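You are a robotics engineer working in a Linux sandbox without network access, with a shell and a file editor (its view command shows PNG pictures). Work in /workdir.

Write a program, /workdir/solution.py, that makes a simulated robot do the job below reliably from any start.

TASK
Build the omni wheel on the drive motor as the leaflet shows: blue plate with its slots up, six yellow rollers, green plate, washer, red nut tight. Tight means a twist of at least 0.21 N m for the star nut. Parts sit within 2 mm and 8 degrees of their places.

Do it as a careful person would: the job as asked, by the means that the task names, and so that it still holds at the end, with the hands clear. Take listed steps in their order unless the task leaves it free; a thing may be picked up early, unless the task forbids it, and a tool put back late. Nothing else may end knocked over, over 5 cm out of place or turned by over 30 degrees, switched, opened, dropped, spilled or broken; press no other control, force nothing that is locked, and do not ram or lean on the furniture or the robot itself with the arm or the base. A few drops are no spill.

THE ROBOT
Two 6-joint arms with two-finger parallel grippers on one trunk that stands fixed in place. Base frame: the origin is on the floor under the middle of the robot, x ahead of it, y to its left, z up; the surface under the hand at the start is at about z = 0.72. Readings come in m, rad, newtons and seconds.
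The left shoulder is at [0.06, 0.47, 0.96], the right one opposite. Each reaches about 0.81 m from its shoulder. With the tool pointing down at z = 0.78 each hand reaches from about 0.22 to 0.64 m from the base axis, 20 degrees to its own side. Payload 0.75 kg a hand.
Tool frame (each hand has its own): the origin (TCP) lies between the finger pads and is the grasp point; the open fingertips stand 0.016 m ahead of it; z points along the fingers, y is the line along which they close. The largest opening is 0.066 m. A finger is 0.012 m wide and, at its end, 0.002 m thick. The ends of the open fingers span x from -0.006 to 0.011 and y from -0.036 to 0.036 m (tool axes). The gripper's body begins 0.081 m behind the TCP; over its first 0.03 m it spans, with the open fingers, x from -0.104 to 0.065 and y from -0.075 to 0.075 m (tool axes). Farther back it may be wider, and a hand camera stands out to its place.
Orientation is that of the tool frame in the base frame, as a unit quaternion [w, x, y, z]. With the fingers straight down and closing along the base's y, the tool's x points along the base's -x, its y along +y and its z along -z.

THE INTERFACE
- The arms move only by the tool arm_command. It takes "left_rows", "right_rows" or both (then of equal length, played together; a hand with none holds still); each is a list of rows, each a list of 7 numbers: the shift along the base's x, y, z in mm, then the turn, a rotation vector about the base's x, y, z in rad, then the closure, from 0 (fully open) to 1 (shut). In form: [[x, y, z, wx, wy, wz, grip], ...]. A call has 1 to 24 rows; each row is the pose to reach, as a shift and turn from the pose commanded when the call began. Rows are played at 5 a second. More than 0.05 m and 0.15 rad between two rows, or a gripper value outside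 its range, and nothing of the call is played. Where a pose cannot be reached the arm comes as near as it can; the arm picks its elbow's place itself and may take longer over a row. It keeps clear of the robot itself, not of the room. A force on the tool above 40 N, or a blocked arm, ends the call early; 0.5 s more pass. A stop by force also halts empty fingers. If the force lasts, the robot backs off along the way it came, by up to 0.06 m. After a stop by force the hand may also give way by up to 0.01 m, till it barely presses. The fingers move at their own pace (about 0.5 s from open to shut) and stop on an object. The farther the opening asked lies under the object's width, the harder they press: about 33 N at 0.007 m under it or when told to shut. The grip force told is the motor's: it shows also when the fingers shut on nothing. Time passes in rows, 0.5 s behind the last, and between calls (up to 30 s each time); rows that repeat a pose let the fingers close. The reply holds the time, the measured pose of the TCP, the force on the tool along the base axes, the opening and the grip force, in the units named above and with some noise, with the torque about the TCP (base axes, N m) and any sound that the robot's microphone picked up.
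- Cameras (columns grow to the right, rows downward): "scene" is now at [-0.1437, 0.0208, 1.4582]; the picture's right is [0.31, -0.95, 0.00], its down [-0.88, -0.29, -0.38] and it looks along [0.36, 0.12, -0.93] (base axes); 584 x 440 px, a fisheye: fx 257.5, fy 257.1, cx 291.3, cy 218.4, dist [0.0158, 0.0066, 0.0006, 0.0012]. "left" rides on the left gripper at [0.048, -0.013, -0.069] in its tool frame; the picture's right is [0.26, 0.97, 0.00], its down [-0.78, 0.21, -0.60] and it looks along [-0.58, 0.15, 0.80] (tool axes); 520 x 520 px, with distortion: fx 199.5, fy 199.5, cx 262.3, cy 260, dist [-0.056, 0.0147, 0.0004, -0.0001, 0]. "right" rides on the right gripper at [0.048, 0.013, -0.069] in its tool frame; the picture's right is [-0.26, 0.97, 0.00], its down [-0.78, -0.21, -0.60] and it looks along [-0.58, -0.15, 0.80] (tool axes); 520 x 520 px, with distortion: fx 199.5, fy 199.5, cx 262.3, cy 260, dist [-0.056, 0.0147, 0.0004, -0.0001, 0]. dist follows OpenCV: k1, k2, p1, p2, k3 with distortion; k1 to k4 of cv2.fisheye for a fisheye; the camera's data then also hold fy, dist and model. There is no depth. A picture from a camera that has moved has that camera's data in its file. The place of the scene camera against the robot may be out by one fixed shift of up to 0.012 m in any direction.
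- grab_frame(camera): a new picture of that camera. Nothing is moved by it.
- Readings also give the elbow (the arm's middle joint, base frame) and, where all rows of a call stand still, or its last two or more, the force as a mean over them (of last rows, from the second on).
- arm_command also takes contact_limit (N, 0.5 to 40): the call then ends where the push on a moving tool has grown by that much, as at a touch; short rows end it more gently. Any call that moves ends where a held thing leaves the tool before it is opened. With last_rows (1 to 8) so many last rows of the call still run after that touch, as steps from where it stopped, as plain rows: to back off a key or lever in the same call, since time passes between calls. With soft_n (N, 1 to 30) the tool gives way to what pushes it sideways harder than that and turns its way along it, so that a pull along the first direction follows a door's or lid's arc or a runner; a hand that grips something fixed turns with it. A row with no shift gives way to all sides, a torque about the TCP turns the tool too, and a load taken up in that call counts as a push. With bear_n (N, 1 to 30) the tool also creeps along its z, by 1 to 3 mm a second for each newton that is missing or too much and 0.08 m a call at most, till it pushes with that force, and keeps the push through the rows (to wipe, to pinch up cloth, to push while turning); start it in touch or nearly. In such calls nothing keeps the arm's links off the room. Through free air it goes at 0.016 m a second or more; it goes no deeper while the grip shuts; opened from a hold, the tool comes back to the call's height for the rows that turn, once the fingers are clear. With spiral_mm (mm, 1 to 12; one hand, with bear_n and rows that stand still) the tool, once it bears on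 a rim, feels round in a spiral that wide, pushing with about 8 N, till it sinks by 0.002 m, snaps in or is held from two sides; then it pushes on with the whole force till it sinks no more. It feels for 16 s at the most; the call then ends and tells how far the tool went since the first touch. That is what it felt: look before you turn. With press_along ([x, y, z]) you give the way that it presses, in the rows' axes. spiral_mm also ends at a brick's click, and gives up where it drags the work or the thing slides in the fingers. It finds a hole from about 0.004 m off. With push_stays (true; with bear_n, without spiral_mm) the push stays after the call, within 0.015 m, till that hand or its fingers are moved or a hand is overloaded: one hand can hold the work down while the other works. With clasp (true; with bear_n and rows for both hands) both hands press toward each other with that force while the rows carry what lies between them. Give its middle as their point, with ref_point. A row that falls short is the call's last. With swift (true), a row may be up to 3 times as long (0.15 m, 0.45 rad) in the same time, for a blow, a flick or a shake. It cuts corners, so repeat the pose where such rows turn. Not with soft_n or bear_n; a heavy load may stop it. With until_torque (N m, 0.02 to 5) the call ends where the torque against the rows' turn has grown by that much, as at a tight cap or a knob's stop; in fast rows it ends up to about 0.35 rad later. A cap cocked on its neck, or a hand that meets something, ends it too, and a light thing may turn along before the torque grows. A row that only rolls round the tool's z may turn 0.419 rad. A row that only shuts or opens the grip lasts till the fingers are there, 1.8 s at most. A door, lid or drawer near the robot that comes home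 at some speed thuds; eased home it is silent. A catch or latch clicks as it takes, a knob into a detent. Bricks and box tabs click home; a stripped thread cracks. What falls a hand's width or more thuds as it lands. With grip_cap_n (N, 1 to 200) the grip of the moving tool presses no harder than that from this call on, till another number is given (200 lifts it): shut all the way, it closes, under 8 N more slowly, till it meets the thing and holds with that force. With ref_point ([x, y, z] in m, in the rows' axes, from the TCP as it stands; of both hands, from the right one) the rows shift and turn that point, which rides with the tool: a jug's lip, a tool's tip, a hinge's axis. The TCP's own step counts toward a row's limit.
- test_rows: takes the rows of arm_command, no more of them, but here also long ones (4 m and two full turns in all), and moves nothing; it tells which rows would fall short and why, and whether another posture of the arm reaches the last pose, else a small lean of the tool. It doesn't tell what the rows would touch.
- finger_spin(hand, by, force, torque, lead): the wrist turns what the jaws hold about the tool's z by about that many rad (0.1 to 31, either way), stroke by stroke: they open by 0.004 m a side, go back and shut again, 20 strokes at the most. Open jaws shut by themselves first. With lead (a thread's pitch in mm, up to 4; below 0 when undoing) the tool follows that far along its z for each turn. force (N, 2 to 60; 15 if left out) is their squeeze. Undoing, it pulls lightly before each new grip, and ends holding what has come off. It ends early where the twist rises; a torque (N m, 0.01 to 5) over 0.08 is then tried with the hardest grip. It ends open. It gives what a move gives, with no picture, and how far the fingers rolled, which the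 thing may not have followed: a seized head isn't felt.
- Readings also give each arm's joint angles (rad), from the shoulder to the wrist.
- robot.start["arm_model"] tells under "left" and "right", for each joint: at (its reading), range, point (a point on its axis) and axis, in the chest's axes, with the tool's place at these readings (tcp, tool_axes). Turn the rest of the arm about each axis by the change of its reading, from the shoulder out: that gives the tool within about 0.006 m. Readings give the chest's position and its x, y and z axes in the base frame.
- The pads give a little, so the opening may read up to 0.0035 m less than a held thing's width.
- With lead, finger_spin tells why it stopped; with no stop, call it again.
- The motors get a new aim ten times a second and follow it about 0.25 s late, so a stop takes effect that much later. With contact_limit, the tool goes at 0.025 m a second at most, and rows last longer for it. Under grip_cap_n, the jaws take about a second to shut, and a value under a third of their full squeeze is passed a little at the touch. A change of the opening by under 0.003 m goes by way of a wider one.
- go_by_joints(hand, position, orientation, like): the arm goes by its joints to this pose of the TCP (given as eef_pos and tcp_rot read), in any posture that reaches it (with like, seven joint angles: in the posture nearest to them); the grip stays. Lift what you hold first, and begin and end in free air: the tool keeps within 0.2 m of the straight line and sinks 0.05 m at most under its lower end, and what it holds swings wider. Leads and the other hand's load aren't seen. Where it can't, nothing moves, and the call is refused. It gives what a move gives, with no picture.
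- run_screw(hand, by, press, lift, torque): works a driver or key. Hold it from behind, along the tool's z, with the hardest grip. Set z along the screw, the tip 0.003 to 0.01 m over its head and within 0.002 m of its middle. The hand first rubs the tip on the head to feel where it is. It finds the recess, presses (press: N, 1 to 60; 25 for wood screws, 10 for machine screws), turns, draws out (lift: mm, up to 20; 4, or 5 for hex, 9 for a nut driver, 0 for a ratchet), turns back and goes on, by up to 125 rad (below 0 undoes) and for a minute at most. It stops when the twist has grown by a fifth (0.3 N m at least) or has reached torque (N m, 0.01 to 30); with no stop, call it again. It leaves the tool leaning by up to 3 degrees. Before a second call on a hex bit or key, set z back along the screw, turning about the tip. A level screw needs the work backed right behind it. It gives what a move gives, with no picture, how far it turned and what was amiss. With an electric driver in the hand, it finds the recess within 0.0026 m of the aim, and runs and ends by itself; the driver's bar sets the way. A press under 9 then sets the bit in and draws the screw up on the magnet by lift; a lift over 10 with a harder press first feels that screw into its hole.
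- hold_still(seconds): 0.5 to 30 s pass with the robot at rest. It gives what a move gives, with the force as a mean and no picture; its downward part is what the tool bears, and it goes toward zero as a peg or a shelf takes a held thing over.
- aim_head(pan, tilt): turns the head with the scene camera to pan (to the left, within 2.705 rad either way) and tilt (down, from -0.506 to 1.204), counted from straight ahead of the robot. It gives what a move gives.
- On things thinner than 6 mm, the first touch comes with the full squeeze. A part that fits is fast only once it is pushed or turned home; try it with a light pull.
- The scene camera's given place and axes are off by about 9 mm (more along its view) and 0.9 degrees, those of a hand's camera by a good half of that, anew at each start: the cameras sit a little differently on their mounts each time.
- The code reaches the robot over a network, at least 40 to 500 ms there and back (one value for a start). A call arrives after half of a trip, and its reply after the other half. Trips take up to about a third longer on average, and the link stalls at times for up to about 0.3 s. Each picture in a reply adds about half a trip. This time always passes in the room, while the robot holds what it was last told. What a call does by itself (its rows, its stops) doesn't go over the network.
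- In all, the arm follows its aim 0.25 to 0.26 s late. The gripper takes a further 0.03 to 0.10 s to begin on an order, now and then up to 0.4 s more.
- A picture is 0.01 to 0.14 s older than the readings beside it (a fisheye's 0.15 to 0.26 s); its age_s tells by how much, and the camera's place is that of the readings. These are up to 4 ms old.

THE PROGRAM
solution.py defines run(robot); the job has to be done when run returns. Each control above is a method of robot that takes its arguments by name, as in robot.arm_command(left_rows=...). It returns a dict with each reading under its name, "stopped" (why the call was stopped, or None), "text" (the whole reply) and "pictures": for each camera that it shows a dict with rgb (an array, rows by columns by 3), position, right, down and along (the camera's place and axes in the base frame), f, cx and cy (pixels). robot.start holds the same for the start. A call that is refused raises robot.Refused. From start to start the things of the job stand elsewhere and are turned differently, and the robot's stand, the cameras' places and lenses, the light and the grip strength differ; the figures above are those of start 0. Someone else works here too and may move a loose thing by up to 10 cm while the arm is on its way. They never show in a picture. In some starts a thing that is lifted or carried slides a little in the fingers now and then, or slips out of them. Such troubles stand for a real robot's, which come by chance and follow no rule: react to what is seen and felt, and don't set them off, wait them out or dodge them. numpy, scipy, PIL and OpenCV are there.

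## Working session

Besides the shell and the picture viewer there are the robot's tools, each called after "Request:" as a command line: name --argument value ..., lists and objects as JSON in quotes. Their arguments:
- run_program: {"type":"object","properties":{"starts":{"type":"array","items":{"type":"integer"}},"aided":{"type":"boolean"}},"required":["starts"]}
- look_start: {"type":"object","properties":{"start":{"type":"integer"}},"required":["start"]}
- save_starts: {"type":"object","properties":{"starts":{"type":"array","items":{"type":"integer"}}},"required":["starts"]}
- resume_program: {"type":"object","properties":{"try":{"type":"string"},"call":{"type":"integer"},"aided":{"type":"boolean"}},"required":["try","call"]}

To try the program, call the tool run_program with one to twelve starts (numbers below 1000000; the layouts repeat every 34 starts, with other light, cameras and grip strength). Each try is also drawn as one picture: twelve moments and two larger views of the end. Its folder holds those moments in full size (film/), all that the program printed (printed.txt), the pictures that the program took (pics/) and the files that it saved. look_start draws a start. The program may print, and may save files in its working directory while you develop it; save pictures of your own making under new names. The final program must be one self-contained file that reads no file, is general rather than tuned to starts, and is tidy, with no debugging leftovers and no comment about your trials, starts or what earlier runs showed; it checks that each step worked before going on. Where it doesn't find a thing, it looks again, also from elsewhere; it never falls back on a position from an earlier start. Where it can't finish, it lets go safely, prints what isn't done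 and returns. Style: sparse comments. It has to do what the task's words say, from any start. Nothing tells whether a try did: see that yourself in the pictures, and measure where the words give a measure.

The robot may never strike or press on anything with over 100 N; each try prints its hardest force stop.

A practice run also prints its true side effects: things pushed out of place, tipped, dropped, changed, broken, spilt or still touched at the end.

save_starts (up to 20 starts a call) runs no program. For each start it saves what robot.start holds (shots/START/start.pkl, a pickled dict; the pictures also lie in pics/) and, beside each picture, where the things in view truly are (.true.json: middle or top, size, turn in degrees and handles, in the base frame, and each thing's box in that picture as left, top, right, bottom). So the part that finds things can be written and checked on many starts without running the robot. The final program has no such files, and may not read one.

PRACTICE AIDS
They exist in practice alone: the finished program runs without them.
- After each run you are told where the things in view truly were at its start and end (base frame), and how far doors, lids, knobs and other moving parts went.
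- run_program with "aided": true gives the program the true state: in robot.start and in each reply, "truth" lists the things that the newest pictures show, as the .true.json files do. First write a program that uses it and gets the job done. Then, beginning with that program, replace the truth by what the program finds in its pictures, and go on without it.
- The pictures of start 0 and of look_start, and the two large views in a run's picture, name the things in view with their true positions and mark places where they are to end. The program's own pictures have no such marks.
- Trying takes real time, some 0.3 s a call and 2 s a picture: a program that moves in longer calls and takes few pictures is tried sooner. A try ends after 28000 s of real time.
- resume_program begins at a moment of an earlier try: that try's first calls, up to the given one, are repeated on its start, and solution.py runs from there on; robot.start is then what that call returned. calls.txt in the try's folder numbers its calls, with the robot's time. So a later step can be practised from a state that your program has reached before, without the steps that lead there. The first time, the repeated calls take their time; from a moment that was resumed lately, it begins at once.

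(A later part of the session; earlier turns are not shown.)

Request:
run_program --starts '[69,71,73,75,78,90,93,97,98,84,87,94]' --aided true

```text
start 69: the program ran to its end; ended at 1400 s after 666 calls; force stops 0; side effects: none; picture: runs/027_start69/film.png
truly, at the start (base frame, m): slotted plate middle [0.479, -0.117, 0.742], turned -75.0 degrees; wheel roller middle [0.561, 0.024, 0.733], turned -175.0 degrees; wheel roller middle [0.434, 0.333, 0.73], turned 33.0 degrees; wheel roller middle [0.625, -0.077, 0.73], turned -155.0 degrees; wheel roller middle [0.391, 0.048, 0.73], turned 55.0 degrees; wheel roller middle [0.323, 0.166, 0.73], turned -111.0 degrees; wheel roller middle [0.393, -0.07, 0.73], turned -128.0 degrees; cover plate middle [0.611, -0.207, 0.728], turned -79.0 degrees; thick washer middle [0.488, -0.202, 0.741], turned -85.0 degrees; star nut middle [0.388, -0.198, 0.732], turned 153.0 degrees; plate holder middle [0.482, -0.147, 0.731], turned -85.0 degrees; roller holder middle [0.405, 0.2, 0.726], turned -90.0 degrees
truly, at the end (base frame, m): slotted plate middle [0.5, 0.015, 0.805], turned -89.0 degrees; wheel roller middle [0.499, 0.049, 0.807], turned -179.0 degrees; wheel roller middle [0.529, 0.033, 0.807], turned -59.0 degrees; wheel roller middle [0.501, -0.018, 0.807], turned 2.0 degrees; wheel roller middle [0.47, 0.032, 0.807], turned -119.0 degrees; wheel roller middle [0.471, -0.003, 0.807], turned 121.0 degrees; cover plate middle [0.5, 0.015, 0.818], turned -88.0 degrees; thick washer middle [0.5, 0.014, 0.828], turned -122.0 degrees; star nut middle [0.5, 0.015, 0.843], turned -163.0 degrees; wheel leaflet middle [0.588, 0.308, 0.853], turned -93.0 degrees; roller holder middle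 [0.405, 0.2, 0.726], turned -90.0 degrees
tight True
real 2367 sim 1400 calls 666 troubles 3

start 71: the program ran to its end; ended at 1177 s after 572 calls; force stops 0; side effects: none; picture: runs/027_start71/film.png
truly, at the start (base frame, m): slotted plate middle [0.39, 0.073, 0.742], turned -92.0 degrees; wheel roller middle [0.291, 0.371, 0.73], turned 54.0 degrees; wheel roller middle [0.56, 0.239, 0.73], turned 180.0 degrees; wheel roller middle [0.489, 0.289, 0.738], turned 111.0 degrees; wheel roller middle [0.368, 0.335, 0.73], turned -64.0 degrees; wheel roller middle [0.348, 0.264, 0.73], turned 40.0 degrees; wheel roller middle [0.312, 0.207, 0.73], turned 126.0 degrees; cover plate middle [0.561, 0.138, 0.728], turned -68.0 degrees; thick washer middle [0.373, -0.01, 0.741], turned -102.0 degrees; star nut middle [0.365, 0.187, 0.732], turned 157.0 degrees; plate holder middle [0.384, 0.044, 0.731], turned -102.0 degrees; roller holder middle [0.355, 0.45, 0.726], turned -90.0 degrees
truly, at the end (base frame, m): slotted plate middle [0.45, 0.265, 0.805], turned 91.0 degrees; wheel roller middle [0.479, 0.282, 0.807], turned -60.0 degrees; wheel roller middle [0.45, 0.299, 0.807], turned -180.0 degrees; wheel roller middle [0.479, 0.248, 0.807], turned -119.0 degrees; wheel roller middle [0.42, 0.247, 0.807], turned -59.0 degrees; wheel roller middle [0.421, 0.281, 0.807], turned 60.0 degrees; wheel roller middle [0.45, 0.231, 0.807], turned -180.0 degrees; cover plate middle [0.45, 0.265, 0.818], turned -30.0 degrees; thick washer middle [0.45, 0.266, 0.828], turned 49.0 degrees; star nut middle [0.45, 0.265, 0.843], turned 142.0 degrees; roller holder middle [0.355, 0.45, 0.726], turned -90.0 degrees; wheel leaflet middle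 [0.535, 0.558, 0.853], turned -92.0 degrees
tight True
real 2037 sim 1176 calls 572 troubles 2

start 73: the program ran to its end; ended at 1206 s after 581 calls; force stops 0; side effects: none; picture: runs/027_start73/film.png
truly, at the start (base frame, m): slotted plate middle [0.426, -0.153, 0.742], turned -101.0 degrees; wheel roller middle [0.419, -0.011, 0.73], turned -112.0 degrees; wheel roller middle [0.352, 0.008, 0.73], turned 110.0 degrees; wheel roller middle [0.382, 0.328, 0.73], turned -121.0 degrees; wheel roller middle [0.321, 0.193, 0.73], turned 63.0 degrees; wheel roller middle [0.353, 0.069, 0.73], turned -79.0 degrees; wheel roller middle [0.405, 0.044, 0.73], turned 77.0 degrees; cover plate middle [0.597, -0.193, 0.728], turned 73.0 degrees; thick washer middle [0.395, -0.232, 0.741], turned -111.0 degrees; star nut middle [0.602, -0.02, 0.732], turned -172.0 degrees; roller holder middle [0.405, 0.2, 0.726], turned -90.0 degrees; plate holder middle [0.415, -0.18, 0.731], turned -111.0 degrees; wheel leaflet middle [0.591, 0.308, 0.853], turned -89.0 degrees
truly, at the end (base frame, m): slotted plate middle [0.5, 0.015, 0.805], turned -150.0 degrees; wheel roller middle [0.5, 0.049, 0.807], turned 0.0 degrees; wheel roller middle [0.471, -0.002, 0.807], turned -59.0 degrees; wheel roller middle [0.5, -0.019, 0.807], turned 180.0 degrees; wheel roller middle [0.53, -0.002, 0.807], turned -120.0 degrees; wheel roller middle [0.529, 0.032, 0.807], turned 120.0 degrees; wheel roller middle [0.471, 0.032, 0.807], turned 60.0 degrees; cover plate middle [0.5, 0.015, 0.818], turned 90.0 degrees; thick washer middle [0.5, 0.015, 0.828], turned 157.0 degrees; star nut middle [0.632, 0.031, 0.732], turned -174.0 degrees; wheel leaflet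 middle [0.591, 0.308, 0.853], turned -89.0 degrees; roller holder middle [0.405, 0.2, 0.726], turned -90.0 degrees; plate holder middle [0.415, -0.18, 0.731], turned -112.0 degrees
<run_path>._Stop: cap
real 1955 sim 1206 calls 581 troubles 15

start 75: the program ran to its end; ended at 1014 s after 574 calls; force stops 0; side effects: none; picture: runs/027_start75/film.png
truly, at the start (base frame, m): slotted plate middle [0.35, -0.164, 0.742], turned -85.0 degrees; wheel roller middle [0.313, 0.287, 0.73], turned 0.0 degrees; wheel roller middle [0.361, 0.325, 0.73], turned -92.0 degrees; wheel roller middle [0.585, -0.022, 0.73], turned 13.0 degrees; wheel roller middle [0.291, 0.04, 0.73], turned 99.0 degrees; wheel roller middle [0.532, -0.148, 0.73], turned -66.0 degrees; cover plate middle [0.501, -0.385, 0.728], turned 63.0 degrees; thick washer middle [0.343, -0.249, 0.741], turned -95.0 degrees; star nut middle [0.311, -0.338, 0.732], turned -5.0 degrees; roller holder middle [0.355, 0.15, 0.726], turned -90.0 degrees; wheel leaflet middle [0.541, 0.255, 0.853], turned -90.0 degrees; plate holder middle [0.347, -0.194, 0.731], turned -95.0 degrees
truly, at the end (base frame, m): slotted plate middle [0.45, -0.035, 0.805], turned 31.0 degrees; wheel roller middle [0.42, -0.018, 0.807], turned -119.0 degrees; wheel roller middle [0.449, -0.001, 0.807], turned -180.0 degrees; wheel roller middle [0.479, -0.052, 0.807], turned -119.0 degrees; wheel roller middle [0.45, -0.069, 0.807], turned -179.0 degrees; cover plate middle [0.45, -0.035, 0.818], turned 31.0 degrees; thick washer middle [0.451, -0.034, 0.828], turned 99.0 degrees; star nut middle [0.45, -0.035, 0.843], turned 163.0 degrees; wheel leaflet middle [0.541, 0.255, 0.853], turned -90.0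 degrees; plate holder middle [0.346, -0.195, 0.731], turned -95.0 degrees; roller holder middle [0.355, 0.15, 0.726], turned -90.0 degrees
tight True
real 1774 sim 1014 calls 574 troubles 0

start 78: the program ran to its end; ended at 952 s after 536 calls; force stops 0; side effects: none; picture: runs/027_start78/film.png
truly, at the start (base frame, m): slotted plate middle [0.404, -0.184, 0.742], turned -67.0 degrees; wheel roller middle [0.31, 0.026, 0.73], turned 84.0 degrees; wheel roller middle [0.374, -0.053, 0.731], turned -154.0 degrees; wheel roller middle [0.377, 0.125, 0.739], turned -152.0 degrees; wheel roller middle [0.365, 0.307, 0.73], turned -124.0 degrees; wheel roller middle [0.295, 0.209, 0.73], turned 84.0 degrees; wheel roller middle [0.364, -0.014, 0.73], turned -172.0 degrees; cover plate middle [0.561, -0.302, 0.728], turned -148.0 degrees; thick washer middle [0.424, -0.266, 0.741], turned -77.0 degrees; star nut middle [0.584, -0.187, 0.732], turned -79.0 degrees; roller holder middle [0.383, 0.14, 0.726], turned -91.0 degrees; wheel leaflet middle [0.541, 0.255, 0.853], turned -90.0 degrees; plate holder middle [0.411, -0.213, 0.731], turned -77.0 degrees
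truly, at the end (base frame, m): slotted plate middle [0.45, -0.035, 0.805], turned 30.0 degrees; wheel roller middle [0.42, -0.051, 0.807], turned 119.0 degrees; wheel roller middle [0.479, -0.018, 0.807], turned 119.0 degrees; wheel roller middle [0.45, -0.069, 0.807], turned 179.0 degrees; wheel roller middle [0.421, -0.017, 0.807], turned 59.0 degrees; wheel roller middle [0.45, -0.001, 0.807], turned 179.0 degrees; wheel roller middle [0.479, -0.052, 0.807], turned -121.0 degrees; cover plate middle [0.45, -0.035, 0.818], turned -151.0 degrees; thick washer middle [0.451, -0.035, 0.828], turned 177.0 degrees; star nut middle [0.45, -0.035, 0.843], turned -21.0 degrees; wheel leaflet middle [0.541, 0.255, 0.853], turned -90.0 degrees; plate holder middle [0.411, -0.214, 0.731], turned -76.0 degrees; roller holder middle [0.383, 0.14, 0.726], turned -91.0 degrees
tight True
real 1651 sim 952 calls 536 troubles 2

start 90: the program ran to its end; ended at 1172 s after 555 calls; force stops 0; side effects: none; picture: runs/027_start90/film.png
truly, at the start (base frame, m): slotted plate middle [0.378, -0.104, 0.742], turned -74.0 degrees; wheel roller middle [0.304, 0.411, 0.73], turned -128.0 degrees; wheel roller middle [0.342, 0.095, 0.73], turned -69.0 degrees; wheel roller middle [0.403, 0.141, 0.73], turned 48.0 degrees; wheel roller middle [0.28, 0.066, 0.73], turned 102.0 degrees; wheel roller middle [0.29, 0.246, 0.73], turned 143.0 degrees; wheel roller middle [0.421, 0.193, 0.73], turned 93.0 degrees; cover plate middle [0.527, -0.063, 0.728], turned -58.0 degrees; thick washer middle [0.386, -0.189, 0.741], turned -84.0 degrees; star nut middle [0.357, 0.019, 0.732], turned 0.0 degrees; plate holder middle [0.381, -0.134, 0.731], turned -84.0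 degrees; roller holder middle [0.355, 0.25, 0.726], turned -90.0 degrees; wheel leaflet middle [0.546, 0.353, 0.853], turned -91.0 degrees
truly, at the end (base frame, m): slotted plate middle [0.45, 0.065, 0.805], turned -151.0 degrees; wheel roller middle [0.421, 0.049, 0.807], turned -60.0 degrees; wheel roller middle [0.421, 0.083, 0.807], turned 60.0 degrees; wheel roller middle [0.449, 0.031, 0.807], turned -1.0 degrees; wheel roller middle [0.451, 0.099, 0.807], turned 179.0 degrees; wheel roller middle [0.479, 0.048, 0.807], turned -121.0 degrees; cover plate middle [0.45, 0.065, 0.818], turned -31.0 degrees; thick washer middle [0.45, 0.065, 0.828], turned -157.0 degrees; star nut middle [0.45, 0.065, 0.843], turned -72.0 degrees; wheel leaflet middle [0.546, 0.353, 0.853], turned -91.0 degrees; roller holder middle [0.355, 0.25, 0.726], turned -90.0 degrees; plate holder middle [0.379, -0.135, 0.731], turned -83.0 degrees
tight True
real 1951 sim 1172 calls 555 troubles 2

start 93: the program ran to its end; ended at 1111 s after 557 calls; force stops 0; side effects: none; picture: runs/027_start93/film.png
truly, at the start (base frame, m): slotted plate middle [0.436, -0.161, 0.742], turned -95.0 degrees; wheel roller middle [0.333, 0.282, 0.73], turned 101.0 degrees; wheel roller middle [0.295, -0.19, 0.73], turned -179.0 degrees; wheel roller middle [0.29, 0.141, 0.73], turned -67.0 degrees; wheel roller middle [0.381, 0.319, 0.73], turned 168.0 degrees; wheel roller middle [0.325, -0.02, 0.73], turned 60.0 degrees; wheel roller middle [0.489, -0.061, 0.738], turned 52.0 degrees; cover plate middle [0.356, -0.349, 0.728], turned -129.0 degrees; thick washer middle [0.414, -0.243, 0.741], turned -105.0 degrees; star nut middle [0.572, -0.184, 0.732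], turned -20.0 degrees; roller holder middle [0.355, 0.15, 0.726], turned -90.0 degrees; wheel leaflet middle [0.541, 0.246, 0.853], turned -88.0 degrees; plate holder middle [0.428, -0.19, 0.731], turned -105.0 degrees
truly, at the end (base frame, m): slotted plate middle [0.45, -0.035, 0.805], turned -86.0 degrees; wheel roller middle [0.48, -0.05, 0.807], turned -117.0 degrees; wheel roller middle [0.478, -0.016, 0.807], turned 124.0 degrees; wheel roller middle [0.447, -0.001, 0.807], turned -176.0 degrees; wheel roller middle [0.419, -0.02, 0.807], turned -116.0 degrees; wheel roller middle [0.422, -0.054, 0.807], turned 124.0 degrees; wheel roller middle [0.452, -0.069, 0.807], turned 4.0 degrees; cover plate middle [0.45, -0.035, 0.818], turned 94.0 degrees; thick washer middle [0.45, -0.035, 0.828], turned 33.0 degrees; star nut middle [0.45, -0.035, 0.843], turned 47.0 degrees; wheel leaflet middle [0.541, 0.246, 0.853], turned -88.0 degrees; plate holder middle [0.428, -0.19, 0.731], turned -105.0 degrees; roller holder middle [0.355, 0.15, 0.726], turned -90.0 degrees
tight True
real 1882 sim 1110 calls 557 troubles 0

start 97: the program ran to its end; ended at 1084 s after 559 calls; force stops 0; side effects: none; picture: runs/027_start97/film.png
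truly, at the start (base frame, m): slotted plate middle [0.395, -0.204, 0.742], turned -76.0 degrees; wheel roller middle [0.36, -0.003, 0.73], turned 56.0 degrees; wheel roller middle [0.351, -0.055, 0.73], turned 116.0 degrees; wheel roller middle [0.34, 0.281, 0.73], turned 8.0 degrees; wheel roller middle [0.378, -0.104, 0.731], turned -74.0 degrees; wheel roller middle [0.325, -0.116, 0.73], turned -155.0 degrees; wheel roller middle [0.411, 0.221, 0.731], turned 42.0 degrees; cover plate middle [0.551, -0.227, 0.728], turned -93.0 degrees; thick washer middle [0.401, -0.289, 0.741], turned -86.0 degrees; star nut middle [0.348, -0.421, 0.732], turned -164.0 degrees; roller holder middle [0.362, 0.121, 0.726], turned -89.0 degrees; wheel leaflet middle [0.541, 0.205, 0.853], turned -89.0 degrees; plate holder middle [0.397, -0.234, 0.731], turned -86.0 degrees
truly, at the end (base frame, m): slotted plate middle [0.45, -0.085, 0.805], turned -152.0 degrees; wheel roller middle [0.479, -0.103, 0.807], turned 58.0 degrees; wheel roller middle [0.42, -0.101, 0.807], turned 118.0 degrees; wheel roller middle [0.451, -0.051, 0.807], turned 178.0 degrees; wheel roller middle [0.448, -0.118, 0.807], turned 177.0 degrees; wheel roller middle [0.48, -0.069, 0.807], turned 118.0 degrees; wheel roller middle [0.421, -0.067, 0.807], turned -123.0 degrees; cover plate middle [0.45, -0.085, 0.818], turned -92.0 degrees; thick washer middle [0.449, -0.085, 0.828], turned 42.0 degrees; star nut middle [0.45, -0.085, 0.843], turned 49.0 degrees; plate holder middle [0.397, -0.235, 0.731], turned -86.0 degrees; folded orange t-shirt middle [0.2, 0.813, 0.772], turned -90.0 degrees; folded orange t-shirt middle [0.2, 0.808, 0.751], turned -89.0 degrees; wheel leaflet middle [0.541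, 0.205, 0.853], turned -89.0 degrees; folded orange t-shirt middle [0.2, 0.813, 0.73], turned -91.0 degrees
tight True
real 1923 sim 1084 calls 559 troubles 1

start 98: the program ran to its end; ended at 1239 s after 558 calls; force stops 0; side effects: none; picture: runs/027_start98/film.png
truly, at the start (base frame, m): slotted plate middle [0.42, -0.031, 0.742], turned -97.0 degrees; wheel roller middle [0.347, 0.51, 0.73], turned -61.0 degrees; wheel roller middle [0.333, 0.192, 0.73], turned -40.0 degrees; wheel roller middle [0.293, 0.04, 0.73], turned -171.0 degrees; wheel roller middle [0.553, 0.135, 0.73], turned 37.0 degrees; wheel roller middle [0.296, 0.137, 0.73], turned 155.0 degrees; wheel roller middle [0.474, 0.06, 0.73], turned -23.0 degrees; cover plate middle [0.593, -0.003, 0.728], turned 51.0 degrees; thick washer middle [0.396, -0.113, 0.741], turned -107.0 degrees; star nut middle [0.58, -0.128, 0.732], turned -144.0 degrees; plate holder middle [0.412, -0.06, 0.731], turned -107.0 degrees; roller holder middle [0.355, 0.35, 0.726], turned -90.0 degrees
truly, at the end (base frame, m): slotted plate middle [0.45, 0.165, 0.805], turned -29.0 degrees; wheel roller middle [0.421, 0.148, 0.807], turned 121.0 degrees; wheel roller middle [0.42, 0.182, 0.807], turned -119.0 degrees; wheel roller middle [0.45, 0.131, 0.807], turned -179.0 degrees; wheel roller middle [0.449, 0.199, 0.807], turned 1.0 degrees; wheel roller middle [0.479, 0.182, 0.807], turned 121.0 degrees; cover plate middle [0.45, 0.165, 0.818], turned 151.0 degrees; thick washer middle [0.298, -0.014, 0.722], turned 104.0 degrees; star nut middle [0.58, -0.128, 0.732], turned -144.0 degrees; plate holder middle [0.424, -0.075, 0.731], turned -101.0 degrees; roller holder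 middle [0.355, 0.35, 0.726], turned -90.0 degrees
<run_path>.Hopeless: the washer is out of reach
real 1930 sim 1239 calls 558 troubles 15

start 84: the program ran to its end; ended at 1179 s after 589 calls; force stops 0; side effects: none; picture: runs/027_start84/film.png
truly, at the start (base frame, m): slotted plate middle [0.414, -0.285, 0.742], turned -93.0 degrees; wheel roller middle [0.523, -0.181, 0.738], turned 31.0 degrees; wheel roller middle [0.401, -0.082, 0.73], turned -116.0 degrees; wheel roller middle [0.329, 0.115, 0.73], turned -102.0 degrees; wheel roller middle [0.395, -0.134, 0.73], turned 23.0 degrees; wheel roller middle [0.435, 0.199, 0.73], turned 54.0 degrees; cover plate middle [0.636, -0.21, 0.728], turned -92.0 degrees; thick washer middle [0.394, -0.367, 0.741], turned -103.0 degrees; star nut middle [0.522, -0.304, 0.732], turned 154.0 degrees; roller holder middle [0.405, 0.05, 0.726], turned -90.0 degrees; wheel leaflet middle [0.591, 0.155, 0.853], turned -90.0 degrees; plate holder middle [0.407, -0.314, 0.731], turned -103.0 degrees
truly, at the end (base frame, m): slotted plate middle [0.5, -0.135, 0.805], turned 88.0 degrees; wheel roller middle [0.47, -0.151, 0.807], turned -61.0 degrees; wheel roller middle [0.529, -0.153, 0.807], turned 58.0 degrees; wheel roller middle [0.501, -0.102, 0.807], turned -2.0 degrees; wheel roller middle [0.499, -0.169, 0.807], turned 179.0 degrees; wheel roller middle [0.53, -0.119, 0.807], turned -61.0 degrees; wheel roller middle [0.471, -0.118, 0.807], turned -122.0 degrees; cover plate middle [0.5, -0.135, 0.818], turned -151.0 degrees; thick washer middle [0.501, -0.135, 0.828], turned 138.0 degrees; star nut middle [0.5, -0.135, 0.843], turned -162.0 degrees; plate holder middle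 [0.406, -0.314, 0.731], turned -104.0 degrees; folded orange t-shirt middle [0.25, 0.763, 0.772], turned -90.0 degrees; folded orange t-shirt middle [0.25, 0.758, 0.751], turned -89.0 degrees; folded orange t-shirt middle [0.25, 0.763, 0.73], turned -91.0 degrees
tight True
real 2049 sim 1179 calls 589 troubles 0

start 87: the program ran to its end; ended at 1211 s after 703 calls; force stops 0; side effects: none; picture: runs/027_start87/film.png
truly, at the start (base frame, m): slotted plate middle [0.503, -0.21, 0.742], turned -88.0 degrees; wheel roller middle [0.592, -0.097, 0.739], turned 169.0 degrees; wheel roller middle [0.372, 0.096, 0.73], turned -154.0 degrees; wheel roller middle [0.451, -0.023, 0.73], turned 9.0 degrees; wheel roller middle [0.392, -0.007, 0.73], turned 105.0 degrees; wheel roller middle [0.494, 0.304, 0.73], turned -85.0 degrees; wheel roller middle [0.424, -0.01, 0.73], turned -171.0 degrees; cover plate middle [0.639, -0.195, 0.728], turned -123.0 degrees; thick washer middle [0.491, -0.295, 0.741], turned -98.0 degrees; star nut middle [0.677, -0.33, 0.732], turned 162.0 degrees; plate holder middle [0.499, -0.24, 0.731], turned -98.0 degrees; roller holder middle [0.453, 0.12, 0.726], turned -89.0 degrees; wheel leaflet middle [0.631, 0.195, 0.853], turned -93.0 degrees
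truly, at the end (base frame, m): slotted plate middle [0.55, -0.085, 0.805], turned -87.0 degrees; wheel roller middle [0.52, -0.07, 0.807], turned -117.0 degrees; cover plate middle [0.55, -0.085, 0.818], turned -147.0 degrees; thick washer middle [0.55, -0.085, 0.828], turned -143.0 degrees; star nut middle [0.55, -0.085, 0.843], turned 98.0 degrees; folded orange t-shirt middle [0.299, 0.813, 0.772], turned -90.0 degrees; folded orange t-shirt middle [0.3, 0.808, 0.751], turned -89.0 degrees; plate holder middle [0.498, -0.24, 0.731], turned -97.0 degrees; folded orange t-shirt middle [0.3, 0.814, 0.73], turned -91.0 degrees
tight True
real 2145 sim 1211 calls 703 troubles 1

start 94: the program ran to its end; ended at 1214 s after 652 calls; force stops 0; side effects: none; picture: runs/027_start94/film.png
truly, at the start (base frame, m): slotted plate middle [0.368, -0.021, 0.742], turned -58.0 degrees; wheel roller middle [0.349, 0.497, 0.73], turned 14.0 degrees; wheel roller middle [0.367, 0.167, 0.73], turned 118.0 degrees; wheel roller middle [0.289, 0.283, 0.73], turned -147.0 degrees; wheel roller middle [0.287, 0.195, 0.73], turned 75.0 degrees; wheel roller middle [0.36, 0.24, 0.731], turned -18.0 degrees; wheel roller middle [0.548, 0.18, 0.73], turned -129.0 degrees; cover plate middle [0.544, 0.049, 0.728], turned -143.0 degrees; thick washer middle [0.4, -0.1, 0.741], turned -68.0 degrees; star nut middle [0.339, 0.221, 0.732], turned 0.0 degrees; plate holder middle [0.379, -0.048, 0.731], turned -68.0 degrees; roller holder middle [0.355, 0.35, 0.726], turned -90.0 degrees
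truly, at the end (base frame, m): slotted plate middle [0.45, 0.165, 0.805], turned 29.0 degrees; wheel roller middle [0.45, 0.199, 0.807], turned -1.0 degrees; wheel roller middle [0.479, 0.147, 0.807], turned -121.0 degrees; wheel roller middle [0.449, 0.131, 0.807], turned 179.0 degrees; wheel roller middle [0.421, 0.148, 0.807], turned -61.0 degrees; wheel roller middle [0.421, 0.183, 0.807], turned 58.0 degrees; cover plate middle [0.45, 0.165, 0.818], turned -91.0 degrees; thick washer middle [0.45, 0.165, 0.828], turned 23.0 degrees; star nut middle [0.45, 0.165, 0.843], turned 167.0 degrees; roller holder middle [0.355, 0.35, 0.726], turned -90.0 degrees; wheel leaflet middle [0.524, 0.459, 0.853], turned -88.0 degrees
tight True
real 2064 sim 1214 calls 652 troubles 2
```

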